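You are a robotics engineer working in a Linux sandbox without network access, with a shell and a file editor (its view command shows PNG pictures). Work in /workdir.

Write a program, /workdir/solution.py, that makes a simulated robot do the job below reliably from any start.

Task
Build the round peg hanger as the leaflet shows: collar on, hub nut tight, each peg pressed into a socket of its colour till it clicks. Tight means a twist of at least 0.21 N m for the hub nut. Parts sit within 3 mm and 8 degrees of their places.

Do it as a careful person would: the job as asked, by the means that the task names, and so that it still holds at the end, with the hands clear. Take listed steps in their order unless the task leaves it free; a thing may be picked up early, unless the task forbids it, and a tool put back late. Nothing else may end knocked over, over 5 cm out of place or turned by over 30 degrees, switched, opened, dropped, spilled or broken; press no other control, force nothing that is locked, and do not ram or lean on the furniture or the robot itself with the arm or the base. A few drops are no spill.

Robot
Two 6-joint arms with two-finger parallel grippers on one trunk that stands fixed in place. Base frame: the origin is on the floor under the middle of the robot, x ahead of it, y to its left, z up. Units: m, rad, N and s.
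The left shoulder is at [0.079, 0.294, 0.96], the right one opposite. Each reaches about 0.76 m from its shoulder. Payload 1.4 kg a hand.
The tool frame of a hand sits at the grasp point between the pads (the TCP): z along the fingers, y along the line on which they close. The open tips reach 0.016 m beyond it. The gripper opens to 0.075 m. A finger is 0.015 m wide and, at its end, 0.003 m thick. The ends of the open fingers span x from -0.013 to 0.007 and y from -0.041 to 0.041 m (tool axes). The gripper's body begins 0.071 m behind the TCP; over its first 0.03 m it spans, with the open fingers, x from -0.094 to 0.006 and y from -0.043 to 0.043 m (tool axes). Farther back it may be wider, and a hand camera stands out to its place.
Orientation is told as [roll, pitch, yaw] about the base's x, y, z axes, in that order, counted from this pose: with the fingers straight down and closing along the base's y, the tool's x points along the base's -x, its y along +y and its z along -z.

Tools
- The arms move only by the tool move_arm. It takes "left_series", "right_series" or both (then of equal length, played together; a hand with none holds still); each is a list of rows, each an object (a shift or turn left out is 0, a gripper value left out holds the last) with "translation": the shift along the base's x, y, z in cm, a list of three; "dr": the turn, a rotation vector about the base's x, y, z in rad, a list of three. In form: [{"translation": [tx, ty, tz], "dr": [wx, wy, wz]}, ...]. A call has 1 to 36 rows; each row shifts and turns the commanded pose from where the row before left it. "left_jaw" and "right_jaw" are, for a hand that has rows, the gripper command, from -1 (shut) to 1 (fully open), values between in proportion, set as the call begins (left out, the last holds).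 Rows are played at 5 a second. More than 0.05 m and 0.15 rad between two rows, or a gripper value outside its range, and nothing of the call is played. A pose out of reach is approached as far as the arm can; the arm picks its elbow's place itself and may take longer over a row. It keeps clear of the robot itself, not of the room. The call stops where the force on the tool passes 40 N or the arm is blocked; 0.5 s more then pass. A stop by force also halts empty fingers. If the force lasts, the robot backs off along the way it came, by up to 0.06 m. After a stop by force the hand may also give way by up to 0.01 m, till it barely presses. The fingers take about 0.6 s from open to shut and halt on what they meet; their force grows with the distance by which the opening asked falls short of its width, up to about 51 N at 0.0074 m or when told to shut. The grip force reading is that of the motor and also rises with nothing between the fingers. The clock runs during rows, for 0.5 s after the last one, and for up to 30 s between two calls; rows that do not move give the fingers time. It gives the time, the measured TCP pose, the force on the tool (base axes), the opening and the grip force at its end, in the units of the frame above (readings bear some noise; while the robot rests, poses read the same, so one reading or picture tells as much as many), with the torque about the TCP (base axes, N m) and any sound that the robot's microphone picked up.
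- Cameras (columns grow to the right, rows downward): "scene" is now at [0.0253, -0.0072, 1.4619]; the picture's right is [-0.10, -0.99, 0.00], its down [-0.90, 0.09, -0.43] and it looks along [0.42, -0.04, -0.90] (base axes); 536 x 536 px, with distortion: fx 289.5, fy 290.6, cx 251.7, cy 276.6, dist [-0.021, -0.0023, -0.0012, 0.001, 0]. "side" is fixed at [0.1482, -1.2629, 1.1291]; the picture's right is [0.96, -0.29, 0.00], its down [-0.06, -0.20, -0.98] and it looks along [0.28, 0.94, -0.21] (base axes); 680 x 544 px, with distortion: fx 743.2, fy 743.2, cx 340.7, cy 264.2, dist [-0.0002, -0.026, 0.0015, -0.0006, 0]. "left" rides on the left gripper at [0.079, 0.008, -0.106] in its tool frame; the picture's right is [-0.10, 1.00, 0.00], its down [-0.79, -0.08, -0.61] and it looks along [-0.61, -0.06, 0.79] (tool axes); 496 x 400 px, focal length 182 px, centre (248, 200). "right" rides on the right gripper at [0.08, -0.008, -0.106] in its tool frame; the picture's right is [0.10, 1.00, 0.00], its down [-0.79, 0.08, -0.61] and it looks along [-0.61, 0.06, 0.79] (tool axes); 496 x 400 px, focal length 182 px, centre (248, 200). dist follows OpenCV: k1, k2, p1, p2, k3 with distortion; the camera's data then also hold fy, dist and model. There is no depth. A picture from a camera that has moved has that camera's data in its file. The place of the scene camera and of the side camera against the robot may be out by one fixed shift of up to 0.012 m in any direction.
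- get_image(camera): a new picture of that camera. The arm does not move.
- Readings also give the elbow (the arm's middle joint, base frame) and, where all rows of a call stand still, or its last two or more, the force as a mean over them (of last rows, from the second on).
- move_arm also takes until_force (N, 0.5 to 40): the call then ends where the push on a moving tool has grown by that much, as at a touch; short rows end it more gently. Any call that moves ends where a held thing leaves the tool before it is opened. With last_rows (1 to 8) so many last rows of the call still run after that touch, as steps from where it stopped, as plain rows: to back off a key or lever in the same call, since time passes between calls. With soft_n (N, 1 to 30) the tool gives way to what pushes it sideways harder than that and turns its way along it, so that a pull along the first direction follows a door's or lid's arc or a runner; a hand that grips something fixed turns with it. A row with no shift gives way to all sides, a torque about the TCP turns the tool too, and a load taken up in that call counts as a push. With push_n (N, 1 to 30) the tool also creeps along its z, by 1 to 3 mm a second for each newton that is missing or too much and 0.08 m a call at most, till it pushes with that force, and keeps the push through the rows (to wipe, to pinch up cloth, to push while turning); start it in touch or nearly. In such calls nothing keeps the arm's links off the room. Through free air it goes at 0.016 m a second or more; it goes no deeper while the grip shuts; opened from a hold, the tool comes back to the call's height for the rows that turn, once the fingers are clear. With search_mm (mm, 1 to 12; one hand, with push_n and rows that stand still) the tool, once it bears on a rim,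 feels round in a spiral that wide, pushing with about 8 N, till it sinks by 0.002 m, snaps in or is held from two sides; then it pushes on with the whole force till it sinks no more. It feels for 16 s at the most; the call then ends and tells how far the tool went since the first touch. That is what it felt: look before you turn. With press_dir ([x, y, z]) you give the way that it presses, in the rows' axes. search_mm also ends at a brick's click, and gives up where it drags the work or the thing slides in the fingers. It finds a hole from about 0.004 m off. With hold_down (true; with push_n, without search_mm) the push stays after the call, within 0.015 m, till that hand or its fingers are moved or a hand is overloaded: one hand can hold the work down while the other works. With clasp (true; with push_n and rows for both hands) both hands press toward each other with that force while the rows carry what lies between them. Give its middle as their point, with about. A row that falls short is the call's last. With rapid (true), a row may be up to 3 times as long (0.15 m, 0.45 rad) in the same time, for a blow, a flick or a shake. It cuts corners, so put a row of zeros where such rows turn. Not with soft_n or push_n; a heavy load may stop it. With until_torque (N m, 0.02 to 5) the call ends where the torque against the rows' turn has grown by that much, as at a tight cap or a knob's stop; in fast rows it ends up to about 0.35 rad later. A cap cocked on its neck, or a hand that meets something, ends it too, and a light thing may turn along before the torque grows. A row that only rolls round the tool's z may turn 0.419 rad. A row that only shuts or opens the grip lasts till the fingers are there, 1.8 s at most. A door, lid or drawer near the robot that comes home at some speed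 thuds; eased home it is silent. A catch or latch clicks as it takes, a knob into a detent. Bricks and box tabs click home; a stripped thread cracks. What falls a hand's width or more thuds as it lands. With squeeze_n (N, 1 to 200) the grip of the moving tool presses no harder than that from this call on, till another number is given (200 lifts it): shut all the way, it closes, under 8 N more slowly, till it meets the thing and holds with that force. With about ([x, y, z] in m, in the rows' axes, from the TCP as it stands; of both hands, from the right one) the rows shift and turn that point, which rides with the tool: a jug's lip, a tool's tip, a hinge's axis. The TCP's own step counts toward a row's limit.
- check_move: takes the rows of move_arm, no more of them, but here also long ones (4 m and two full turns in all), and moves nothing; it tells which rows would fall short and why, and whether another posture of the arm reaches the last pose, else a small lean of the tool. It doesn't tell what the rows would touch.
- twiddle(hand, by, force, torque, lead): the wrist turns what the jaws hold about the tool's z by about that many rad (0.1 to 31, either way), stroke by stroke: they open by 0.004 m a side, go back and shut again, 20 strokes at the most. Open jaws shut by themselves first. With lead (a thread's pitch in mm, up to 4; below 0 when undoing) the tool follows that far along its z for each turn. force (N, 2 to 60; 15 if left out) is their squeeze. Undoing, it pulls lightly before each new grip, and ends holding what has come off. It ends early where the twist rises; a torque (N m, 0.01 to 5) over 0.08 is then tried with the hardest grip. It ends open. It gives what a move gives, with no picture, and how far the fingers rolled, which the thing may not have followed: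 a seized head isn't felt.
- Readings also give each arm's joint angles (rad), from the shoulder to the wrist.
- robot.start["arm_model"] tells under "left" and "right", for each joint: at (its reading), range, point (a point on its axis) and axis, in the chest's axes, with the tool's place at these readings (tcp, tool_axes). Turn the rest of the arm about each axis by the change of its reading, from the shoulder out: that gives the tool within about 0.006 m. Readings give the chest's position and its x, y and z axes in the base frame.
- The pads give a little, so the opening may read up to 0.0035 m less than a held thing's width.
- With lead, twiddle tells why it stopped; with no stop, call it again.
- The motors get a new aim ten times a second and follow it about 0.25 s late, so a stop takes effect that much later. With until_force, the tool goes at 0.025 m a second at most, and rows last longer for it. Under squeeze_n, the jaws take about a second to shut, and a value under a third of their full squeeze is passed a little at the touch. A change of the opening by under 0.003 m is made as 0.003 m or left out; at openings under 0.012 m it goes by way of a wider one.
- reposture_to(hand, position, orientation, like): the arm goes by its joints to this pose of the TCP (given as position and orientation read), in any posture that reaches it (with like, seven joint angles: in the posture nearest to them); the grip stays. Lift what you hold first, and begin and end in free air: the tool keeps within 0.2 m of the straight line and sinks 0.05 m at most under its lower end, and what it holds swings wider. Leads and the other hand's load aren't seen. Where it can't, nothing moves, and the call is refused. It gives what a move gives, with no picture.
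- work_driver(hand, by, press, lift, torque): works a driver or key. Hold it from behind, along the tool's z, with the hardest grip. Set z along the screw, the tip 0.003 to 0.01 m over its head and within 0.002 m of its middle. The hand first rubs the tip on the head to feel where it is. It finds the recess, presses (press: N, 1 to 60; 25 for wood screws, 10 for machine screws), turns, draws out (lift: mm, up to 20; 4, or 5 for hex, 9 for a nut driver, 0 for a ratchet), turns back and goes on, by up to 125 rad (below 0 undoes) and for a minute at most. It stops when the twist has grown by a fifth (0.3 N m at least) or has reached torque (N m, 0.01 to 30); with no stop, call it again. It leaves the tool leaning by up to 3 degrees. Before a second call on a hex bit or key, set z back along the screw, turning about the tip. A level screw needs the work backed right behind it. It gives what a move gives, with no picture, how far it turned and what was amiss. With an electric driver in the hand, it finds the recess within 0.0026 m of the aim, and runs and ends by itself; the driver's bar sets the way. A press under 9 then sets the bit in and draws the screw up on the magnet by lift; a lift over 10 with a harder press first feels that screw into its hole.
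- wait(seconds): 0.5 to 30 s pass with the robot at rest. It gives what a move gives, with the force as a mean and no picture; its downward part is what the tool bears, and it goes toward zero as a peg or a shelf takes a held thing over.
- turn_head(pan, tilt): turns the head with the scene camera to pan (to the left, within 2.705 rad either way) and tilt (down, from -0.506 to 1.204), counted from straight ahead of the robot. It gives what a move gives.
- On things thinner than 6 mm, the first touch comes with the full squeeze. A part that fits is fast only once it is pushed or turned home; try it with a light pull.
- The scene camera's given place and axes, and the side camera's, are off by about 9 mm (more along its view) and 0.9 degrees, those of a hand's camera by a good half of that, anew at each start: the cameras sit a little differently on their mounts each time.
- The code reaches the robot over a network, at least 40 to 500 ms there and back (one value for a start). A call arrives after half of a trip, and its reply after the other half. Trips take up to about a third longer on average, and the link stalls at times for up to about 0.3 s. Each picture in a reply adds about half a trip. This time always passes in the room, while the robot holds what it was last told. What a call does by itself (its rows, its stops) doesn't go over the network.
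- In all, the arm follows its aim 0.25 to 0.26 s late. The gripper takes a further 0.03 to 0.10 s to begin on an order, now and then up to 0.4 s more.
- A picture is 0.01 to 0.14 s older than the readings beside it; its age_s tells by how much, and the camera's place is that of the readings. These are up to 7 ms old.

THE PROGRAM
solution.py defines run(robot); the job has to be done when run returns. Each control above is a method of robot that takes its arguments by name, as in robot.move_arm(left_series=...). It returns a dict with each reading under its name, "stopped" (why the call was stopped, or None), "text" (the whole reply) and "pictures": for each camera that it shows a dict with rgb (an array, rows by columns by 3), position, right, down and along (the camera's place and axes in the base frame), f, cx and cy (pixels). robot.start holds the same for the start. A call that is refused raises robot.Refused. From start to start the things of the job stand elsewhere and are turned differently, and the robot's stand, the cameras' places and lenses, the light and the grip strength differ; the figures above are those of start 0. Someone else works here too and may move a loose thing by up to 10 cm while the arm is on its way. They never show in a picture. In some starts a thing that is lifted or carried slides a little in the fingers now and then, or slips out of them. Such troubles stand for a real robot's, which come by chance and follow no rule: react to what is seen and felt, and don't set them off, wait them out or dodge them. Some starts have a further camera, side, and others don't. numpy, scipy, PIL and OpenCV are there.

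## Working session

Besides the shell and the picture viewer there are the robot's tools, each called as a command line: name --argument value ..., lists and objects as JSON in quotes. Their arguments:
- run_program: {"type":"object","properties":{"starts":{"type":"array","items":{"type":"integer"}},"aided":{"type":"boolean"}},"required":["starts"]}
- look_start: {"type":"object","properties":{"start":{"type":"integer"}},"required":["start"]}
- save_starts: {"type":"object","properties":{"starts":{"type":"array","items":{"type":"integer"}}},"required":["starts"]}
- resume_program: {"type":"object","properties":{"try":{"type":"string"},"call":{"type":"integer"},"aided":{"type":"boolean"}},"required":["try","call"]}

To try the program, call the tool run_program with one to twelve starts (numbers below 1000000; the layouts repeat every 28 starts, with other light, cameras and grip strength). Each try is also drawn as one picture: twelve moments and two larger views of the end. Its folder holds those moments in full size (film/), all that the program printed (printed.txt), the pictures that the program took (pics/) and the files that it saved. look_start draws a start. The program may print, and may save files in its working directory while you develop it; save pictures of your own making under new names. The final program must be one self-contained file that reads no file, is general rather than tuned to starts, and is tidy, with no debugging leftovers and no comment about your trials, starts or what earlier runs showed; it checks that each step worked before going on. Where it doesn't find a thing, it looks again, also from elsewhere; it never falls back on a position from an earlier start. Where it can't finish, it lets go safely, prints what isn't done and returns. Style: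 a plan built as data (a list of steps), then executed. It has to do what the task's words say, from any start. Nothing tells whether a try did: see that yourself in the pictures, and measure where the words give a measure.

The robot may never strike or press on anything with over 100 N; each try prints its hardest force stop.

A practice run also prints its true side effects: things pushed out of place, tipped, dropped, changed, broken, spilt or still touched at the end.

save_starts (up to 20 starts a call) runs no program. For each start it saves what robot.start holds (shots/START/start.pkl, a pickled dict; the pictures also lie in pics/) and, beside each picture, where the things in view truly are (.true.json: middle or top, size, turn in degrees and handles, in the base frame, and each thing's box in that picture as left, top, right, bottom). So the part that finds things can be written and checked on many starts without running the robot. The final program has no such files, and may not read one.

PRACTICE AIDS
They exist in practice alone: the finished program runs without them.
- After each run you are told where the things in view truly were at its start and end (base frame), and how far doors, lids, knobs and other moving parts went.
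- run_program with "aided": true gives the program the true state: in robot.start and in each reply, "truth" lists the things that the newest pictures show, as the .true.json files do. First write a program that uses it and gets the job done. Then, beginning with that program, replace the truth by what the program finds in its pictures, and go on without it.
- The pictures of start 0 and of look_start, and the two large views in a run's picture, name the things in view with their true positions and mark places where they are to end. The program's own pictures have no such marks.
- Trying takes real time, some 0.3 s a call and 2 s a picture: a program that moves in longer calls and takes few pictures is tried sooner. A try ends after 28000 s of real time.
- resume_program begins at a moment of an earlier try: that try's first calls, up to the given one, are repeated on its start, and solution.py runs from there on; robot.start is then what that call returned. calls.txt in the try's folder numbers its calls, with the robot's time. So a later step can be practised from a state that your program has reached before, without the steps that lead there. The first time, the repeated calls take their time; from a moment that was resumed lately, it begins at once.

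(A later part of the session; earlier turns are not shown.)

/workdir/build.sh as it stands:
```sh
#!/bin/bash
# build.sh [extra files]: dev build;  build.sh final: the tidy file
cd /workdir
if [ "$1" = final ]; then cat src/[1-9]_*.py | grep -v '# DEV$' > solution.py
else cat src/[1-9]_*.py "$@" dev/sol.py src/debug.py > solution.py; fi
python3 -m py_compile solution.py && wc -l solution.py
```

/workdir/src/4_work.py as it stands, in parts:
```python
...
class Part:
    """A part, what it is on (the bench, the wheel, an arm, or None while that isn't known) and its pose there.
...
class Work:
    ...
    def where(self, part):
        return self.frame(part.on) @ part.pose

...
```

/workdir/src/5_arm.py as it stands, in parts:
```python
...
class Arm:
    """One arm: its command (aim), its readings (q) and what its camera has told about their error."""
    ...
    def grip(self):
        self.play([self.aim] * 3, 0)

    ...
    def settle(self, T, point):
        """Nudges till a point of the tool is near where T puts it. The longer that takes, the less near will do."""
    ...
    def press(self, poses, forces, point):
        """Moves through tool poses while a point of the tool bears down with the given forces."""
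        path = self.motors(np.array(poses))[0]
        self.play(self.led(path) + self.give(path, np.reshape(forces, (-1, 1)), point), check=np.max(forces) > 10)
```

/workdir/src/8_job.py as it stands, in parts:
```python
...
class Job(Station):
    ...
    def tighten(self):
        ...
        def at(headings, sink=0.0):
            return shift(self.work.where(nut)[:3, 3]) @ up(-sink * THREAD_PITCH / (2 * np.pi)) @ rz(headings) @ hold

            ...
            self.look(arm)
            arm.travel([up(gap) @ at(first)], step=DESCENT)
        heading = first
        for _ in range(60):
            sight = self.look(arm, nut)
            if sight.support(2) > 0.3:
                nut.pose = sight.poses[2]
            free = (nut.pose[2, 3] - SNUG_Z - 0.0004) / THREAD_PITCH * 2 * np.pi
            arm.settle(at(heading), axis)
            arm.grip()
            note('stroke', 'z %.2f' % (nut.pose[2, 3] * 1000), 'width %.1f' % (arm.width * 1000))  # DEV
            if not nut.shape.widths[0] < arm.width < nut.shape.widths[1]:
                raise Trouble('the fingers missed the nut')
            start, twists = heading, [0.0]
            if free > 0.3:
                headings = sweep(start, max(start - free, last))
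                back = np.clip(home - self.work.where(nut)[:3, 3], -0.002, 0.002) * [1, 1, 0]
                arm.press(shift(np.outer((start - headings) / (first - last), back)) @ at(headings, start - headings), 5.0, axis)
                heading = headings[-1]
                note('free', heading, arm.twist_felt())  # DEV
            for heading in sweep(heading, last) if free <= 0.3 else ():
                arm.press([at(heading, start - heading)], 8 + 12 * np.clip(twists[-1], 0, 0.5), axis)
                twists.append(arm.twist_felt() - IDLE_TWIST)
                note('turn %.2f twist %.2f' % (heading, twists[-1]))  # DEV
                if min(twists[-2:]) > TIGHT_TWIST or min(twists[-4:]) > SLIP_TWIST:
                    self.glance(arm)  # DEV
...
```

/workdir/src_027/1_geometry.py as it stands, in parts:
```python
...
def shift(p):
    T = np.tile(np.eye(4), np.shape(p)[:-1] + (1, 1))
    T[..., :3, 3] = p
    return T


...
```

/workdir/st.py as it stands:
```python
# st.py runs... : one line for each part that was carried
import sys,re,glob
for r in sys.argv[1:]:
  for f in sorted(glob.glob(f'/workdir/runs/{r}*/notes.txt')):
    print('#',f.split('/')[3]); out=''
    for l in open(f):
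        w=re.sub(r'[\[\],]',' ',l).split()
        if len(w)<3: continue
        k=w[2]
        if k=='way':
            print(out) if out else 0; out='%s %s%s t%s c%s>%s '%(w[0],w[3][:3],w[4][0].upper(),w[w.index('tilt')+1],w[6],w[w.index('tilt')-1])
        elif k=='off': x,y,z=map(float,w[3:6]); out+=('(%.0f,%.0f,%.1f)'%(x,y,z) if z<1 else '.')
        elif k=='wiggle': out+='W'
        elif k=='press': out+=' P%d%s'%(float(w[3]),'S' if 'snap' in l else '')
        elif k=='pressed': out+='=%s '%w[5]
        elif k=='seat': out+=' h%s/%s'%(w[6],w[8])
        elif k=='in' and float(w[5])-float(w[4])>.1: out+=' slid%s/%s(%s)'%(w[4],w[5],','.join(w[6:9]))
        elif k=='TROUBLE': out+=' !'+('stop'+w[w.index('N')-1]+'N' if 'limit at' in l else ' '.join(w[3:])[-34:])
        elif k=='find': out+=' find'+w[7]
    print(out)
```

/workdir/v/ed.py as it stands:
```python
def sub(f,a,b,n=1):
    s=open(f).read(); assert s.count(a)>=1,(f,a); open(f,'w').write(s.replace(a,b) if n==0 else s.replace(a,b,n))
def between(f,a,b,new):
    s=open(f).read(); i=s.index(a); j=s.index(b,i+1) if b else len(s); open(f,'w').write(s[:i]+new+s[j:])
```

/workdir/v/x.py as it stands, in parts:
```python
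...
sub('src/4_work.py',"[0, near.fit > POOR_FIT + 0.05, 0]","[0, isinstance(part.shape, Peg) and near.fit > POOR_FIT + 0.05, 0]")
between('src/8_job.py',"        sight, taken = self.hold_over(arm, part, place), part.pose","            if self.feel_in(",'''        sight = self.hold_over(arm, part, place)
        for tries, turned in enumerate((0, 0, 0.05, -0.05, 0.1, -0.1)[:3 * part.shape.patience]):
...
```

```bash
cd /workdir && python3 - <<'EOF'
exec(open('v/ed.py').read())
sub('src/8_job.py','''            arm.settle(at(heading), axis)
            arm.grip()
''','''            back = np.clip(home - self.work.where(nut)[:3, 3], -0.002, 0.002) * [1, 1, 0] * (free > 0.3)
            closing = at(heading)[:3, 1]
            pull = closing * (closing @ back)
            arm.settle(shift(pull) @ at(heading), axis)
            arm.grip()
''')
sub('src/8_job.py','''                back = np.clip(home - self.work.where(nut)[:3, 3], -0.002, 0.002) * [1, 1, 0]
                arm.press(shift(np.outer(''','''                arm.press(shift(pull + np.outer(''')
EOF
python3 st.py 027_start519 | cut -c1-300 | awk 'length>75'; for s in 504 507 508 511 513 524 529 530; do python3 st.py 027_start$s | cut -c1-260 | awk 'length>85'; done;  ./n.sh 027_start519 640 664 "look" | cut -c1-150
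```

```text
15 colL t35 c1.8>0 .(-1,1,-3.7) P3(1,1,-31.4)=0.1  h0.0/0.47 find0.93 find0.90
45 nutR t0 c0.4>1 .(2,2,0.2)(1,2,0.4).(0,0,-1.4)W(0,-0,-8.4) P3(0,-0,-8.4)=0.1  h-0.6/0.61
210 whiR t20 c0.3>19 ......(-4,-4,0.3)......(-4,-1,0.2)......(-4,-1,0.2)W(-3,-1,0.2) P14S h0.8/0.51
313 whiR t20 c0.0>18 ......(-4,-1,0.4)(-4,-1,0.8).....(-4,-2,0.4)....(-2,-0,-0.8) P14S h2.4/0.37
478 redR t35 c0.1>11 ......(-5,-1,0.3)....(-3,-0,-0.1)......(-5,-1,0.3)W(-2,-1,-0.2) P14S h2.4/0.74
536 redL t20 c0.3>5 ..... P14.=12.5 ..........W. P14(-2,-0,0.1)=10.1 (-5,-0,-0.4)(-5,-0,-0.1)(-6,0,0.8)...(-5,0,-0.5) P14S h1.6/0.69
683 yelR t45 c4.3>3 (-2,2,0.9)..(0,1,0.8) P14(0,2,0.6)=10.6 ....(0,-0,-0.7) P14(-0,1,-0.8)=9.2  P20S h0.4/0.63
799 bluL t35 c0.7>4 ...(1,1,0.9)(1,0,0.9) P14.=11. ........(-2,-0,0.7)(-1,0,0.5)(-1,0,0.4)(-1,-0,-0.7) P14S h0.8/0.77
885 bluL t20 c0.3>7 (-1,1,0.6).(1,-2,0.7)(2,-2,0.6)(2,-1,0.5)(0,-1,0.3)(-0,0,-2.5) P14S h0.0/0.40
15 colR t30 c2.0>0 ..(-1,-1,-3.8) P3(-0,-1,-31.7)=-0.2  h1.2/0.49 find0.00 find0.83 find0.80
450 redR t60 c0.8>11 ...(-0,-1,-0.8) P14(3,-0,-1.4)=8.6  P20(5,1,-1.9)=8.1  P26S h0.8/0.77
547 yelR t45 c5.2>3 ..(1,0,-0.1) P14(1,0,-0.2)=9.8 ...(0,1,-0.5) P14(-1,1,-4.8)=5.2  P20(-1,1,-6.4)=3.6  P26(-0,0,-6.6)=3.4  P31S h-0.8/0.71
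357 redL t30 c0.1>2 .(1,-1,0.2)(1,-2,0.0)(1,-1,0.1)(1,-1,0.1)(1,-1,-0.3) P14S h0.8/0.68
15 colL t30 c1.7>0 ....(0,-0,-0.8)W(-1,1,-7.7) P3(-1,1,-31.4)=0.1  h-0.8/0.57 find0.93 find0.93
52 nutR t30 c1.0>1 (-0,-1,-0.7)(-1,-1,-2.5)(-1,-1,-7.2) P3(-1,-1,-7.3)=1.2  h-0.6/0.65 !keeps the left hand from its place
435 redL t50 c1.7>2 .(2,-0,-1.7).(-3,2,0.1)(-3,2,-0.0)(-3,2,-0.2)(-1,1,-3.6) P14S h1.2/0.77
520 redL t20 c0.0>8 (-1,-0,0.8)(2,-1,0.9)(1,-2,0.8)(1,-1,0.8)(1,-1,-1.5) P14S h2.0/0.73
612 yelL t45 c4.6>3  slid0.23/0.44(-8.,8.8,-405.)..(0,0,-0.2) P14(0,-0,-0.8)=9.2  P20(-0,-0,-1.1)=8.9  P26S h1.2/0.17
775 bluL t20 c0.3>7 .(3,-2,0.8)(2,-0,0.3)(2,-1,0.4)(2,-1,0.2)(1,-1,-0.8) P14S h2.4/0.64
16 colR t10 c1.5>0 .(2,1,0.9).(-0,-1,-1.4)W(0,-1,-5.1) P3(-0,-0,-31.8)=-0.3  h-0.8/0.65 find0.19 find0.63 find0.62
53 nutR t60 c3.1>1 ..(2,1,0.1).(1,1,0.3)W(2,0,-1.5)W(3,1,-7.7) P3(2,1,-7.6)=0.9  h-0.2/0.72
538 yelR t15 c1.0>9  slid0.64/0.75(-11.1,14.8,130.).(2,2,0.2)......(-1,-1,-2.0) P14S h0.8/0.81
78 nutL t40 c1.4>1 ..(2,-1,0.2)(-0,2,-2.1)...(-1,0,-1.2)W(-1,1,-5.2) P3(-0,1,-8.6)=-0.1  h-0.2/0.65
237 whiL t35 c0.4>19 (-2,1,0.9)..(-1,1,0.9)(-1,1,0.9)(-1,1,0.9)(-1,1,-1.1) P14S h2.0/0.57
204 whiR t35 c0.5>19 .(1,0,-0.7) P14(4,-0,-1.4)=8.6  P20(4,-0,-1.6)=8.4  P26S h2.8/0.56
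446 redL t15 c1.4>8 .(0,-1,0.3) P14(0,-1,0.2)=10.2 ..(-0,1,-1.1) P14(-0,2,-2.0)=8.  P20S h0.4/0.81
645 823 nudge [3.1 1.6 -2.5] -> [3. 0.9 -0. ]
646 824 nudge [3. 0.9 -0. ] -> [2.5 0.3 0.1]
647 824 nudge [2.5 0.3 0.1] -> [2.4 0.3 0. ]
649 826 grip width 11.2 [-0.5 -0.1 0.9 1.2 -1.9 6.5]
655 840 in hand 0.86 0.87 [-1. 1.5 -15. ] aside 0.0
657 842 off [0.2 1.6 -1.7] lean [1.1 0.2]
659 843 off [4.3 0.2 19.9] lean [-0.8 0.5]
661 845 off [5.2 -1.9 22.7] lean [-0.3 0.2]
662 846 reply move_arm {'right hand out of reach, approached as far as the arm can': 'row 1 (row 1: the arm is stretched; short by 0.009 m and 0.035 r
662 846 TROUBLE right hand out of reach, approached as far as the arm can
```

```bash
cd /workdir
rm -rf src_028 && cp -r src src_028 && ./build.sh
```

```text
1943 solution.py
```

run_program --starts '[553,581,609,637,546,549,556,555,534,545]' --aided true

```text
start 553: the program ran to its end; ended at 1047 s after 709 calls; force stops 1, the hardest at 48 N; side effects: none; picture: runs/028_start553/film.png
truly, at the start (base frame, m): hub collar middle [0.228, 0.018, 0.756], turned -90.0 degrees; hub nut middle [0.181, -0.353, 0.752], turned -88.0 degrees; hanger peg middle [0.265, 0.072, 0.785], turned -90.0 degrees; hanger peg middle [0.265, -0.427, 0.785], turned -90.0 degrees; hanger peg middle [0.345, 0.182, 0.785], turned -90.0 degrees; hanger peg middle [0.265, 0.127, 0.785], turned -90.0 degrees; hanger peg middle [0.265, -0.482, 0.785], turned -90.0 degrees; hanger peg middle [0.345, 0.072, 0.785], turned -90.0 degrees; hanger peg middle [0.265, 0.182, 0.785], turned -90.0 degrees; hanger peg middle [0.265, -0.372, 0.785], turned -90.0 degrees; hanger peg middle [0.345, -0.427, 0.785], turned -90.0 degrees; hanger peg middle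 [0.345, 0.127, 0.785], turned -90.0 degrees; hanger peg middle [0.345, -0.482, 0.785], turned -90.0 degrees; hanger peg middle [0.345, -0.372, 0.785], turned -90.0 degrees; large hanger peg middle [0.425, 0.072, 0.792], turned -90.0 degrees; large hanger peg middle [0.425, 0.127, 0.792], turned -90.0 degrees
truly, at the end (base frame, m): hub collar middle [0.343, -0.149, 0.768], turned 50.0 degrees; hub nut middle [0.343, -0.149, 0.784], turned 150.0 degrees; hanger peg middle [0.215, -0.149, 0.789], turned -90.0 degrees; hanger peg middle [0.279, -0.038, 0.789], turned -90.0 degrees; hanger peg middle [0.407, -0.038, 0.789], turned -90.0 degrees; hanger peg middle [0.343, -0.277, 0.789], turned -90.0 degrees; hanger peg middle [0.454, -0.085, 0.789], turned -89.0 degrees; hanger peg middle [0.454, -0.213, 0.789], turned -90.0 degrees; hanger peg middle [0.343, -0.021, 0.79], turned -90.0 degrees; hanger peg middle [0.233, -0.213, 0.789], turned -90.0 degrees; hanger peg middle [0.28, -0.26, 0.789], turned -90.0 degrees; hanger peg middle [0.471, -0.149, 0.789], turned -90.0 degrees; hanger peg middle [0.407, -0.26, 0.789], turned -90.0 degrees; hanger peg middle [0.232, -0.085, 0.789], turned -89.0 degrees; large hanger peg middle [0.402, -0.183, 0.797], turned -90.0 degrees; large hanger peg middle [0.343, -0.081, 0.797], turned -90.0 degrees
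The hanger is built.
calls 709 sim s 1046.8 real s 2083

start 581: the program ran to its end; ended at 1000 s after 692 calls; force stops 0; side effects: none; picture: runs/028_start581/film.png
truly, at the start (base frame, m): hub collar middle [0.228, 0.018, 0.756], turned -90.0 degrees; hub nut middle [0.181, -0.353, 0.752], turned -88.0 degrees; hanger peg middle [0.265, 0.072, 0.785], turned -90.0 degrees; hanger peg middle [0.265, -0.427, 0.785], turned -90.0 degrees; hanger peg middle [0.345, 0.182, 0.785], turned -90.0 degrees; hanger peg middle [0.265, 0.127, 0.785], turned -90.0 degrees; hanger peg middle [0.265, -0.482, 0.785], turned -90.0 degrees; hanger peg middle [0.345, 0.072, 0.785], turned -90.0 degrees; hanger peg middle [0.265, 0.182, 0.785], turned -90.0 degrees; hanger peg middle [0.265, -0.372, 0.785], turned -90.0 degrees; hanger peg middle [0.345, -0.427, 0.785], turned -90.0 degrees; hanger peg middle [0.345, 0.127, 0.785], turned -90.0 degrees; hanger peg middle [0.345, -0.482, 0.785], turned -90.0 degrees; hanger peg middle [0.345, -0.372, 0.785], turned -90.0 degrees; large hanger peg middle [0.425, 0.072, 0.792], turned -90.0 degrees; large hanger peg middle [0.425, 0.127, 0.792], turned -90.0 degrees
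truly, at the end (base frame, m): hub collar middle [0.343, -0.149, 0.768], turned 50.0 degrees; hub nut middle [0.343, -0.149, 0.784], turned 3.0 degrees; hanger peg middle [0.215, -0.148, 0.789], turned -90.0 degrees; hanger peg middle [0.279, -0.038, 0.789], turned -90.0 degrees; hanger peg middle [0.407, -0.038, 0.789], turned -91.0 degrees; hanger peg middle [0.343, -0.277, 0.789], turned -90.0 degrees; hanger peg middle [0.454, -0.085, 0.789], turned -90.0 degrees; hanger peg middle [0.454, -0.213, 0.789], turned -90.0 degrees; hanger peg middle [0.344, -0.021, 0.789], turned -91.0 degrees; hanger peg middle [0.232, -0.212, 0.789], turned -90.0 degrees; hanger peg middle [0.233, -0.084, 0.789], turned 90.0 degrees; hanger peg middle [0.471, -0.149, 0.789], turned -90.0 degrees; hanger peg middle [0.407, -0.26, 0.789], turned -90.0 degrees; hanger peg middle [0.279, -0.259, 0.789], turned -91.0 degrees; large hanger peg middle [0.402, -0.183, 0.797], turned -90.0 degrees; large hanger peg middle [0.343, -0.081, 0.797], turned -91.0 degrees
The hanger is built.
calls 692 sim s 999.7 real s 2050

start 609: the program ran to its end; ended at 1008 s after 692 calls; force stops 0; side effects: none; picture: runs/028_start609/film.png
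truly, at the start (base frame, m): hub collar middle [0.228, 0.018, 0.756], turned -90.0 degrees; hub nut middle [0.181, -0.353, 0.752], turned -88.0 degrees; hanger peg middle [0.265, 0.072, 0.785], turned -90.0 degrees; hanger peg middle [0.265, -0.427, 0.785], turned -90.0 degrees; hanger peg middle [0.345, 0.182, 0.785], turned -90.0 degrees; hanger peg middle [0.265, 0.127, 0.785], turned -90.0 degrees; hanger peg middle [0.265, -0.482, 0.785], turned -90.0 degrees; hanger peg middle [0.345, 0.072, 0.785], turned -90.0 degrees; hanger peg middle [0.265, 0.182, 0.785], turned -90.0 degrees; hanger peg middle [0.265, -0.372, 0.785], turned -90.0 degrees; hanger peg middle [0.345, -0.427, 0.785], turned -90.0 degrees; hanger peg middle [0.345, 0.127, 0.785], turned -90.0 degrees; hanger peg middle [0.345, -0.482, 0.785], turned -90.0 degrees; hanger peg middle [0.345, -0.372, 0.785], turned -90.0 degrees; large hanger peg middle [0.425, 0.072, 0.792], turned -90.0 degrees; large hanger peg middle [0.425, 0.127, 0.792], turned -90.0 degrees
truly, at the end (base frame, m): hub collar middle [0.34, -0.148, 0.768], turned 49.0 degrees; hub nut middle [0.34, -0.148, 0.784], turned 103.0 degrees; hanger peg middle [0.212, -0.146, 0.789], turned -90.0 degrees; hanger peg middle [0.278, -0.036, 0.789], turned -91.0 degrees; hanger peg middle [0.406, -0.038, 0.789], turned -91.0 degrees; hanger peg middle [0.339, -0.276, 0.789], turned -91.0 degrees; hanger peg middle [0.452, -0.085, 0.789], turned -91.0 degrees; hanger peg middle [0.45, -0.213, 0.789], turned -91.0 degrees; hanger peg middle [0.342, -0.02, 0.789], turned -91.0 degrees; hanger peg middle [0.229, -0.21, 0.789], turned -91.0 degrees; hanger peg middle [0.231, -0.082, 0.789], turned 89.0 degrees; hanger peg middle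 [0.468, -0.15, 0.789], turned -92.0 degrees; hanger peg middle [0.403, -0.26, 0.789], turned -91.0 degrees; hanger peg middle [0.275, -0.258, 0.789], turned -91.0 degrees; large hanger peg middle [0.399, -0.183, 0.797], turned -91.0 degrees; large hanger peg middle [0.341, -0.08, 0.797], turned -91.0 degrees
The hanger is built.
calls 692 sim s 1008.1 real s 2034

start 637: the program ran to its end; ended at 968 s after 658 calls; force stops 0; side effects: none; picture: runs/028_start637/film.png
truly, at the start (base frame, m): hub collar middle [0.228, 0.018, 0.756], turned -90.0 degrees; hub nut middle [0.181, -0.353, 0.752], turned -88.0 degrees; hanger peg middle [0.265, 0.072, 0.785], turned -90.0 degrees; hanger peg middle [0.265, -0.427, 0.785], turned -90.0 degrees; hanger peg middle [0.345, 0.182, 0.785], turned -90.0 degrees; hanger peg middle [0.265, 0.127, 0.785], turned -90.0 degrees; hanger peg middle [0.265, -0.482, 0.785], turned -90.0 degrees; hanger peg middle [0.345, 0.072, 0.785], turned -90.0 degrees; hanger peg middle [0.265, 0.182, 0.785], turned -90.0 degrees; hanger peg middle [0.265, -0.372, 0.785], turned -90.0 degrees; hanger peg middle [0.345, -0.427, 0.785], turned -90.0 degrees; hanger peg middle [0.345, 0.127, 0.785], turned -90.0 degrees; hanger peg middle [0.345, -0.482, 0.785], turned -90.0 degrees; hanger peg middle [0.345, -0.372, 0.785], turned -90.0 degrees; large hanger peg middle [0.425, 0.072, 0.792], turned -90.0 degrees; large hanger peg middle [0.425, 0.127, 0.792], turned -90.0 degrees
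truly, at the end (base frame, m): hub collar middle [0.333, -0.144, 0.768], turned -13.0 degrees; hub nut middle [0.334, -0.143, 0.784], turned 23.0 degrees; hanger peg middle [0.206, -0.136, 0.789], turned -94.0 degrees; hanger peg middle [0.276, -0.029, 0.789], turned -93.0 degrees; hanger peg middle [0.404, -0.037, 0.789], turned -94.0 degrees; hanger peg middle [0.326, -0.271, 0.789], turned -94.0 degrees; hanger peg middle [0.448, -0.086, 0.789], turned -93.0 degrees; hanger peg middle [0.441, -0.214, 0.789], turned -94.0 degrees; hanger peg middle [0.341, -0.016, 0.789], turned -94.0 degrees; hanger peg middle [0.219, -0.201, 0.789], turned -94.0 degrees; hanger peg middle [0.227, -0.073, 0.789], turned 86.0 degrees; hanger peg middle [0.461, -0.151, 0.789], turned -94.0 degrees; hanger peg middle [0.391, -0.258, 0.789], turned -93.0 degrees; hanger peg middle [0.263, -0.25, 0.789], turned -94.0 degrees; large hanger peg middle [0.39, -0.181, 0.797], turned -94.0 degrees; large hanger peg middle [0.338, -0.075, 0.797], turned -94.0 degrees
The hanger is built.
calls 658 sim s 967.5 real s 1947

start 546: the program ran to its end; ended at 875 s after 657 calls; force stops 0; side effects: hanger peg4 is still touched; picture: runs/028_start546/film.png
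truly, at the start (base frame, m): hub collar middle [0.215, 0.125, 0.756], turned 95.0 degrees; hub nut middle [0.288, -0.439, 0.752], turned -163.0 degrees; hanger peg middle [0.265, 0.172, 0.785], turned -90.0 degrees; hanger peg middle [0.265, -0.327, 0.785], turned -90.0 degrees; hanger peg middle [0.345, 0.282, 0.785], turned -90.0 degrees; hanger peg middle [0.265, 0.227, 0.785], turned -90.0 degrees; hanger peg middle [0.265, -0.382, 0.785], turned -90.0 degrees; hanger peg middle [0.345, 0.172, 0.785], turned -90.0 degrees; hanger peg middle [0.265, 0.282, 0.785], turned -90.0 degrees; hanger peg middle [0.265, -0.272, 0.785], turned -90.0 degrees; hanger peg middle [0.345, -0.327, 0.785], turned -90.0 degrees; hanger peg middle [0.345, 0.227, 0.785], turned -90.0 degrees; hanger peg middle [0.345, -0.382, 0.785], turned -90.0 degrees; hanger peg middle [0.345, -0.272, 0.785], turned -90.0 degrees; large hanger peg middle [0.425, 0.172, 0.792], turned -90.0 degrees; large hanger peg middle [0.425, 0.227, 0.792], turned -90.0 degrees
truly, at the end (base frame, m): hub collar middle [0.336, -0.043, 0.768], turned -78.0 degrees; hub nut middle [0.336, -0.043, 0.784], turned 52.0 degrees; hanger peg middle [0.329, -0.171, 0.789], turned -93.0 degrees; hanger peg middle [0.265, -0.327, 0.785], turned -90.0 degrees; hanger peg middle [0.345, 0.282, 0.785], turned -90.0 degrees; hanger peg middle [0.247, 0.516, 0.959], turned -132.0 degrees; hanger peg middle [0.265, -0.382, 0.785], turned -90.0 degrees; hanger peg middle [0.345, 0.172, 0.785], turned -90.0 degrees; hanger peg middle [0.343, 0.085, 0.789], turned -93.0 degrees; hanger peg middle [0.265, -0.272, 0.785], turned -90.0 degrees; hanger peg middle [0.345, -0.327, 0.785], turned -90.0 degrees; hanger peg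 middle [0.463, -0.05, 0.789], turned -93.0 degrees; hanger peg middle [0.345, -0.382, 0.785], turned -90.0 degrees; hanger peg middle [0.345, -0.272, 0.785], turned -90.0 degrees; large hanger peg middle [0.339, 0.025, 0.797], turned -93.0 degrees; large hanger peg middle [0.279, -0.006, 0.797], turned -93.0 degrees
Not done: red peg 4, yellow peg 1, yellow peg 2, yellow peg 3, yellow peg 4, blue peg 1, blue peg 2, blue peg 3, blue peg 4, hands clear
calls 657 sim s 875.3 real s 1675

start 549: the program ran to its end; ended at 978 s after 678 calls; force stops 0; side effects: none; picture: runs/028_start549/film.png
truly, at the start (base frame, m): hub collar middle [0.632, 0.092, 0.756], turned 82.0 degrees; hub nut middle [0.344, -0.391, 0.756], turned -122.0 degrees; hanger peg middle [0.415, 0.122, 0.785], turned -90.0 degrees; hanger peg middle [0.415, -0.377, 0.785], turned -90.0 degrees; hanger peg middle [0.495, 0.232, 0.785], turned -90.0 degrees; hanger peg middle [0.415, 0.177, 0.785], turned -90.0 degrees; hanger peg middle [0.415, -0.432, 0.785], turned -90.0 degrees; hanger peg middle [0.495, 0.122, 0.785], turned -90.0 degrees; hanger peg middle [0.415, 0.232, 0.785], turned -90.0 degrees; hanger peg middle [0.415, -0.322, 0.785], turned -90.0 degrees; hanger peg middle [0.495, -0.377, 0.785], turned -90.0 degrees; hanger peg middle [0.495, 0.177, 0.785], turned -90.0 degrees; hanger peg middle [0.495, -0.432, 0.785], turned -90.0 degrees; hanger peg middle [0.495, -0.322, 0.785], turned -90.0 degrees; large hanger peg middle [0.575, 0.122, 0.792], turned -90.0 degrees; large hanger peg middle [0.575, 0.177, 0.792], turned -90.0 degrees
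truly, at the end (base frame, m): hub collar middle [0.481, -0.103, 0.768], turned 102.0 degrees; hub nut middle [0.481, -0.103, 0.784], turned 98.0 degrees; hanger peg middle [0.609, -0.106, 0.789], turned -91.0 degrees; hanger peg middle [0.593, -0.042, 0.789], turned 89.0 degrees; hanger peg middle [0.548, 0.006, 0.789], turned -91.0 degrees; hanger peg middle [0.478, -0.231, 0.789], turned -91.0 degrees; hanger peg middle [0.42, 0.009, 0.789], turned -91.0 degrees; hanger peg middle [0.372, -0.036, 0.789], turned -91.0 degrees; hanger peg middle [0.353, -0.1, 0.789], turned -92.0 degrees; hanger peg middle [0.543, -0.215, 0.789], turned -90.0 degrees; hanger peg middle [0.591, -0.17, 0.789], turned -91.0 degrees; hanger peg middle [0.484, 0.025, 0.789], turned -91.0 degrees; hanger peg middle [0.369, -0.164, 0.789], turned -91.0 degrees; hanger peg middle [0.414, -0.212, 0.789], turned -91.0 degrees; large hanger peg middle [0.483, -0.035, 0.797], turned -92.0 degrees; large hanger peg middle [0.422, -0.136, 0.797], turned -92.0 degrees
The hanger is built.
calls 678 sim s 978.3 real s 2010

start 556: the program ran to its end; ended at 1253 s after 806 calls; force stops 0; side effects: none; picture: runs/028_start556/film.png
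truly, at the start (base frame, m): hub collar middle [0.637, 0.206, 0.756], turned 30.0 degrees; hub nut middle [0.364, -0.376, 0.756], turned 36.0 degrees; hanger peg middle [0.415, 0.222, 0.785], turned -90.0 degrees; hanger peg middle [0.415, -0.277, 0.785], turned -90.0 degrees; hanger peg middle [0.495, 0.332, 0.785], turned -90.0 degrees; hanger peg middle [0.415, 0.277, 0.785], turned -90.0 degrees; hanger peg middle [0.415, -0.332, 0.785], turned -90.0 degrees; hanger peg middle [0.495, 0.222, 0.785], turned -90.0 degrees; hanger peg middle [0.415, 0.332, 0.785], turned -90.0 degrees; hanger peg middle [0.415, -0.222, 0.785], turned -90.0 degrees; hanger peg middle [0.495, -0.277, 0.785], turned -90.0 degrees; hanger peg middle [0.495, 0.277, 0.785], turned -90.0 degrees; hanger peg middle [0.495, -0.332, 0.785], turned -90.0 degrees; hanger peg middle [0.495, -0.222, 0.785], turned -90.0 degrees; large hanger peg middle [0.575, 0.222, 0.792], turned -90.0 degrees; large hanger peg middle [0.575, 0.277, 0.792], turned -90.0 degrees
truly, at the end (base frame, m): hub collar middle [0.482, 0.002, 0.768], turned 63.0 degrees; hub nut middle [0.482, 0.002, 0.784], turned 14.0 degrees; hanger peg middle [0.483, 0.13, 0.789], turned -90.0 degrees; hanger peg middle [0.419, 0.113, 0.789], turned -91.0 degrees; hanger peg middle [0.372, 0.067, 0.789], turned -90.0 degrees; hanger peg middle [0.354, 0.003, 0.789], turned -90.0 degrees; hanger peg middle [0.37, -0.061, 0.789], turned -91.0 degrees; hanger peg middle [0.547, 0.112, 0.789], turned -91.0 degrees; hanger peg middle [0.61, 0.0, 0.789], turned -91.0 degrees; hanger peg middle [0.593, 0.064, 0.789], turned -91.0 degrees; hanger peg middle [0.592, -0.064, 0.789], turned -91.0 degrees; hanger peg middle [0.48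, -0.126, 0.789], turned -91.0 degrees; hanger peg middle [0.544, -0.11, 0.79], turned -91.0 degrees; hanger peg middle [0.416, -0.108, 0.789], turned -91.0 degrees; large hanger peg middle [0.541, 0.035, 0.797], turned -90.0 degrees; large hanger peg middle [0.483, 0.07, 0.797], turned -91.0 degrees
The hanger is built.
calls 806 sim s 1252.8 real s 2564

start 555: the program ran to its end; ended at 1216 s after 768 calls; force stops 0; side effects: none; picture: runs/028_start555/film.png
truly, at the start (base frame, m): hub collar middle [0.544, 0.079, 0.756], turned -65.0 degrees; hub nut middle [0.462, -0.472, 0.756], turned 2.0 degrees; hanger peg middle [0.465, 0.122, 0.785], turned -90.0 degrees; hanger peg middle [0.465, -0.377, 0.785], turned -90.0 degrees; hanger peg middle [0.545, 0.232, 0.785], turned -90.0 degrees; hanger peg middle [0.465, 0.177, 0.785], turned -90.0 degrees; hanger peg middle [0.465, -0.432, 0.785], turned -90.0 degrees; hanger peg middle [0.545, 0.122, 0.785], turned -90.0 degrees; hanger peg middle [0.465, 0.232, 0.785], turned -90.0 degrees; hanger peg middle [0.465, -0.322, 0.785], turned -90.0 degrees; hanger peg middle [0.545, -0.377, 0.785], turned -90.0 degrees; hanger peg middle [0.545, 0.177, 0.785], turned -90.0 degrees; hanger peg middle [0.545, -0.432, 0.785], turned -90.0 degrees; hanger peg middle [0.545, -0.322, 0.785], turned -90.0 degrees; large hanger peg middle [0.625, 0.122, 0.792], turned -90.0 degrees; large hanger peg middle [0.625, 0.177, 0.792], turned -90.0 degrees
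truly, at the end (base frame, m): hub collar middle [0.527, -0.099, 0.768], turned -170.0 degrees; hub nut middle [0.527, -0.099, 0.784], turned -157.0 degrees; hanger peg middle [0.655, -0.108, 0.789], turned -91.0 degrees; hanger peg middle [0.465, -0.377, 0.785], turned -90.0 degrees; hanger peg middle [0.545, 0.232, 0.785], turned -90.0 degrees; hanger peg middle [0.542, -0.236, 0.764], turned 162.0 degrees; hanger peg middle [0.465, -0.432, 0.785], turned -90.0 degrees; hanger peg middle [0.545, 0.122, 0.785], turned -90.0 degrees; hanger peg middle [0.465, 0.232, 0.785], turned -90.0 degrees; hanger peg middle [0.465, -0.322, 0.785], turned -90.0 degrees; hanger peg middle [0.545, -0.377, 0.785], turned -90.0 degrees; hanger peg middle [0.545, 0.177, 0.785], turned -90.0 degrees; hanger peg middle [0.545, -0.432, 0.785], turned -90.0 degrees; hanger peg middle [0.545, -0.322, 0.785], turned -90.0 degrees; large hanger peg middle [0.532, -0.031, 0.797], turned -93.0 degrees; large hanger peg middle [0.466, -0.129, 0.797], turned -94.0 degrees
Not done: red peg 2, red peg 3, red peg 4, yellow peg 1, yellow peg 2, yellow peg 3, yellow peg 4, blue peg 1, blue peg 2, blue peg 3, blue peg 4, hands clear
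calls 768 sim s 1215.4 real s 2370

start 534: the program ran to its end; ended at 920 s after 690 calls; force stops 0; side effects: none; picture: runs/028_start534/film.png
truly, at the start (base frame, m): hub collar middle [0.37, 0.222, 0.756], turned 69.0 degrees; hub nut middle [0.467, -0.164, 0.756], turned 89.0 degrees; hanger peg middle [0.415, 0.222, 0.785], turned -90.0 degrees; hanger peg middle [0.415, -0.277, 0.785], turned -90.0 degrees; hanger peg middle [0.495, 0.332, 0.785], turned -90.0 degrees; hanger peg middle [0.415, 0.277, 0.785], turned -90.0 degrees; hanger peg middle [0.415, -0.332, 0.785], turned -90.0 degrees; hanger peg middle [0.495, 0.222, 0.785], turned -90.0 degrees; hanger peg middle [0.415, 0.332, 0.785], turned -90.0 degrees; hanger peg middle [0.415, -0.222, 0.785], turned -90.0 degrees; hanger peg middle [0.495, -0.277, 0.785], turned -90.0 degrees; hanger peg middle [0.495, 0.277, 0.785], turned -90.0 degrees; hanger peg middle [0.495, -0.332, 0.785], turned -90.0 degrees; hanger peg middle [0.495, -0.222, 0.785], turned -90.0 degrees; large hanger peg middle [0.575, 0.222, 0.792], turned -90.0 degrees; large hanger peg middle [0.575, 0.277, 0.792], turned -90.0 degrees
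truly, at the end (base frame, m): hub collar middle [0.481, -0.003, 0.768], turned 41.0 degrees; hub nut middle [0.48, -0.003, 0.784], turned 31.0 degrees; hanger peg middle [0.48, 0.125, 0.789], turned -90.0 degrees; hanger peg middle [0.545, -0.113, 0.789], turned -90.0 degrees; hanger peg middle [0.544, 0.108, 0.789], turned -91.0 degrees; hanger peg middle [0.352, -0.004, 0.789], turned -90.0 degrees; hanger peg middle [0.37, -0.068, 0.789], turned -89.0 degrees; hanger peg middle [0.369, 0.06, 0.789], turned -90.0 degrees; hanger peg middle [0.608, -0.002, 0.789], turned -90.0 degrees; hanger peg middle [0.591, 0.062, 0.789], turned -89.0 degrees; hanger peg middle [0.591, -0.066, 0.789], turned -90.0 degrees; hanger peg middle [0.481, -0.131, 0.789], turned -89.0 degrees; hanger peg middle [0.416, 0.108, 0.789], turned -89.0 degrees; hanger peg middle [0.417, -0.114, 0.789], turned -89.0 degrees; large hanger peg middle [0.48, 0.065, 0.797], turned -90.0 degrees; large hanger peg middle [0.422, -0.037, 0.797], turned -90.0 degrees
The hanger is built.
calls 690 sim s 920.3 real s 1950

start 545: the program ran to its end; ended at 1423 s after 767 calls; force stops 0; side effects: none; picture: runs/028_start545/film.png
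truly, at the start (base frame, m): hub collar middle [0.311, 0.048, 0.756], turned -42.0 degrees; hub nut middle [0.304, -0.506, 0.756], turned 131.0 degrees; hanger peg middle [0.365, 0.072, 0.785], turned -90.0 degrees; hanger peg middle [0.365, -0.427, 0.785], turned -90.0 degrees; hanger peg middle [0.445, 0.182, 0.785], turned -90.0 degrees; hanger peg middle [0.365, 0.127, 0.785], turned -90.0 degrees; hanger peg middle [0.365, -0.482, 0.785], turned -90.0 degrees; hanger peg middle [0.445, 0.072, 0.785], turned -90.0 degrees; hanger peg middle [0.365, 0.182, 0.785], turned -90.0 degrees; hanger peg middle [0.365, -0.372, 0.785], turned -90.0 degrees; hanger peg middle [0.445, -0.427, 0.785], turned -90.0 degrees; hanger peg middle [0.445, 0.127, 0.785], turned -90.0 degrees; hanger peg middle [0.445, -0.482, 0.785], turned -90.0 degrees; hanger peg middle [0.445, -0.372, 0.785], turned -90.0 degrees; large hanger peg middle [0.525, 0.072, 0.792], turned -90.0 degrees; large hanger peg middle [0.525, 0.127, 0.792], turned -90.0 degrees
truly, at the end (base frame, m): hub collar middle [0.437, -0.15, 0.768], turned 159.0 degrees; hub nut middle [0.437, -0.15, 0.784], turned -51.0 degrees; hanger peg middle [0.309, -0.152, 0.789], turned -89.0 degrees; hanger peg middle [0.503, -0.26, 0.789], turned -89.0 degrees; hanger peg middle [0.285, -0.112, 0.753], turned -47.0 degrees; hanger peg middle [0.439, -0.278, 0.789], turned -89.0 degrees; hanger peg middle [0.547, -0.084, 0.789], turned -89.0 degrees; hanger peg middle [0.5, -0.038, 0.789], turned -89.0 degrees; hanger peg middle [0.435, -0.022, 0.789], turned -89.0 degrees; hanger peg middle [0.372, -0.04, 0.789], turned -89.0 degrees; hanger peg middle [0.375, -0.262, 0.789], turned -89.0 degrees; hanger peg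 middle [0.565, -0.148, 0.789], turned -89.0 degrees; hanger peg middle [0.328, -0.216, 0.789], turned -88.0 degrees; hanger peg middle [0.549, -0.212, 0.789], turned -89.0 degrees; large hanger peg middle [0.496, -0.115, 0.797], turned -89.0 degrees; large hanger peg middle [0.436, -0.082, 0.797], turned -89.0 degrees
Not done: blue peg 4, hands clear
calls 767 sim s 1422.7 real s 2881
```

```bash
cd /workdir; for d in runs/028_*; do echo $d $(grep -c TROUBLE $d/notes.txt); grep -E "TROUBLE|stopped" $d/notes.txt | cut -c1-120 | head -8; done; for s in 546 555 545; do python3 st.py 028_start$s | cut -c1-330 | tail -n 7 | awk 'length>70'; echo; done
```

```text
runs/028_start534 0
runs/028_start545 6
738  1335 TROUBLE the left arm has no room to press there
756  1397 TROUBLE no hand can bring the blue part to its seat
758  1403 TROUBLE no hand can bring the blue part to its seat
760  1407 TROUBLE no hand can bring the blue part to its seat
762  1410 TROUBLE no hand can bring the blue part to its seat
764  1413 TROUBLE no hand can bring the blue part to its seat
runs/028_start546 6
468   703 TROUBLE the left arm has no room to press there
571   788 TROUBLE the red part does not go in
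574   794 TROUBLE left hand out of reach, approached as far as the arm can
650   863 TROUBLE the red part does not go in
652   867 TROUBLE no hand can bring the red part to its seat
654   869 TROUBLE no hand can bring the red part to its seat
runs/028_start549 0
runs/028_start553 0
399   661 reply move_arm {'heard': 'snap', 'stopped in row 6 (right hand)': 'the force on the tool passed its limit at 4
runs/028_start555 6
466   732 reply move_arm {'stopped in row 11 (right hand)': 'the arm was blocked; the commanded pose is now the measured
466   732 TROUBLE stopped in row 11 (right hand): the arm was blocked; the commanded pose is now the measured one
513   833 TROUBLE the right camera does not make out the work
548   875 TROUBLE the right arm has no room to press there
742  1159 reply move_arm {'stopped in row 10 (right hand)': 'the arm was blocked; the commanded pose is now the measured
742  1159 TROUBLE stopped in row 10 (right hand): the arm was blocked; the commanded pose is now the measured one
763  1203 TROUBLE no hand can bring the red part to its seat
765  1208 TROUBLE no hand can bring the red part to its seat
runs/028_start556 2
118   207 TROUBLE the nut part sticks half way
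784  1208 TROUBLE the blue part sticks half way
runs/028_start581 1
 49   120 TROUBLE right hand out of reach, approached as far as the arm can
runs/028_start609 1
 59   129 TROUBLE right hand out of reach, approached as far as the arm can
runs/028_start637 0
389 redR t20 c1.3>11 ...(1,1,-0.9) P14(0,0,-1.6)=8.4  P20(0,0,-1.8)=8.2  P26S h1.2/0.82
422 redL t20 c4.3>8  slid0.18/0.34(-0.2,9.,735.).........(-1,2,0.1)..... !eft arm has no room to press there
470 redL t20 c64.3>None ....... slid0.17/0.46(8.2,-9.8,680.)....... slid0.21/0.45(15.,-0.8,735.)....... slid0.29/0.60(11.5,-15.,800.).............. slid0.21/0.59(8.8,-10.3,730.)....... !the red part does not go in
577 redL t20 c6.9>None  slid0.24/0.40(-11.5,-0.7,85.)...(-3,4,-4.9) P3(-5,-4,-12.1)=-2.1  slid0.25/0.44(-15.,2.2,115.)....(-4,2,-4.4) P3(-6,-3,-13.2)=-3.2  slid0.26/0.48(-7.5,1.4,535.)..(-5,4,-5.2) P3(-6,-3,-12.3)=-2.3  slid0.30/0.48(-9.8,10.6,615.)..(-3,1,-4.0) P3(-8,3,-17.0)=-7.  slid0.27/0.45(-14.,14.5,650.)...(-2,4,-3.3) P3(

379 redR t45 c0.7>2 (-2,-2,-0.4)(-1,-0,0.6)(-1,-0,-1.1) P14S h-0.4/0.69
405 redR t55 c0.7>11  slid0.56/0.70(7.4,1.8,105.)....... slid0.70/0.85(-0.5,3.5,200.)(1,2,0.7)(1,1,0.9)(1,1,0.9)(1,1,0.8)(2,2,0.8).(2,1,0.5)(-2,1,0.0).(-1,-0,-4.6) P14(4,-0,-6.1)=3.9  P20(6,-0,-6.4)=3.6  P26(5,-0,-6.5)=3.5  !anded pose is now the measured one h-0.8/0.28 h0.8/0.29 find0.73 find0.74
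515 redR t75 c0.7>8 ........W. P14(1,5,-7.1)=2.9  P20(1,3,-7.0)=3.  P26(3,2,-7.3)=2.7  !ght arm has no room to press there h2.8/0.40 h1.6/0.28 find0.74 find0.64
563 redR t70 c8.3>8 ..(2,0,0.5) P14(4,3,0.6)=10.6 .(1,1,0.4)W(3,-2,0.5) P14(4,0,0.4)=10.4 ...(1,-0,0.1)W(3,-0,0.1) P14(4,5,-0.1)=9.9 .(2,-2,-1.9) P14(2,0,-4.5)=5.5  P20(2,2,-4.5)=5.5  P26(1,3,-4.5)=5.5  P31(1,4,-4.8)=5.2 ..............W(2,-8,-2.0)(-3,-3,0.9)..(1,-2,-3.6) P14(2,2,-5.2)=4.8  P20(4,1,-6.2)=3.8  P26(2,2,-6.8)=3.2  P
696 redR t75 c8.2>11 ....... P14.=11.  slid0.72/0.83(-3.8,9.6,265.).(1,-0,0.7)W(-4,0,-3.8) P14(5,0,-7.3)=2.7  P20(2,1,-5.4)=4.6  !anded pose is now the measured one h-0.8/0.14 h-0.4/0.25 find0.32 find0.28 find0.61 find0.63 !can bring the red part to its seat !can bring the red part to its seat

623 bluL t10 c0.7>7 ..(-1,2,-4.2) P14(-1,2,-5.1)=4.9  P20(-1,2,-5.0)=5.  P26(-1,2,-5.0)=5.  P31(-1,2,-5.0)=5. ....(-1,1,-4.9) P14(-1,1,-5.0)=5.  P20(-1,0,-5.2)=4.8  P26(-1,0,-5.1)=4.9  P31(-1,1,-5.0)=5. ..(-2,2,-5.1) P14(-1,2,-5.0)=5.  P20(-1,2,-5.4)=4.6  P26(-1,2,-5.2)=4.8  P31(-1,2,-5.2)=4.8 .(-0,0,-4.8) P14(-1,0,-4.5)=5.5  P2
```

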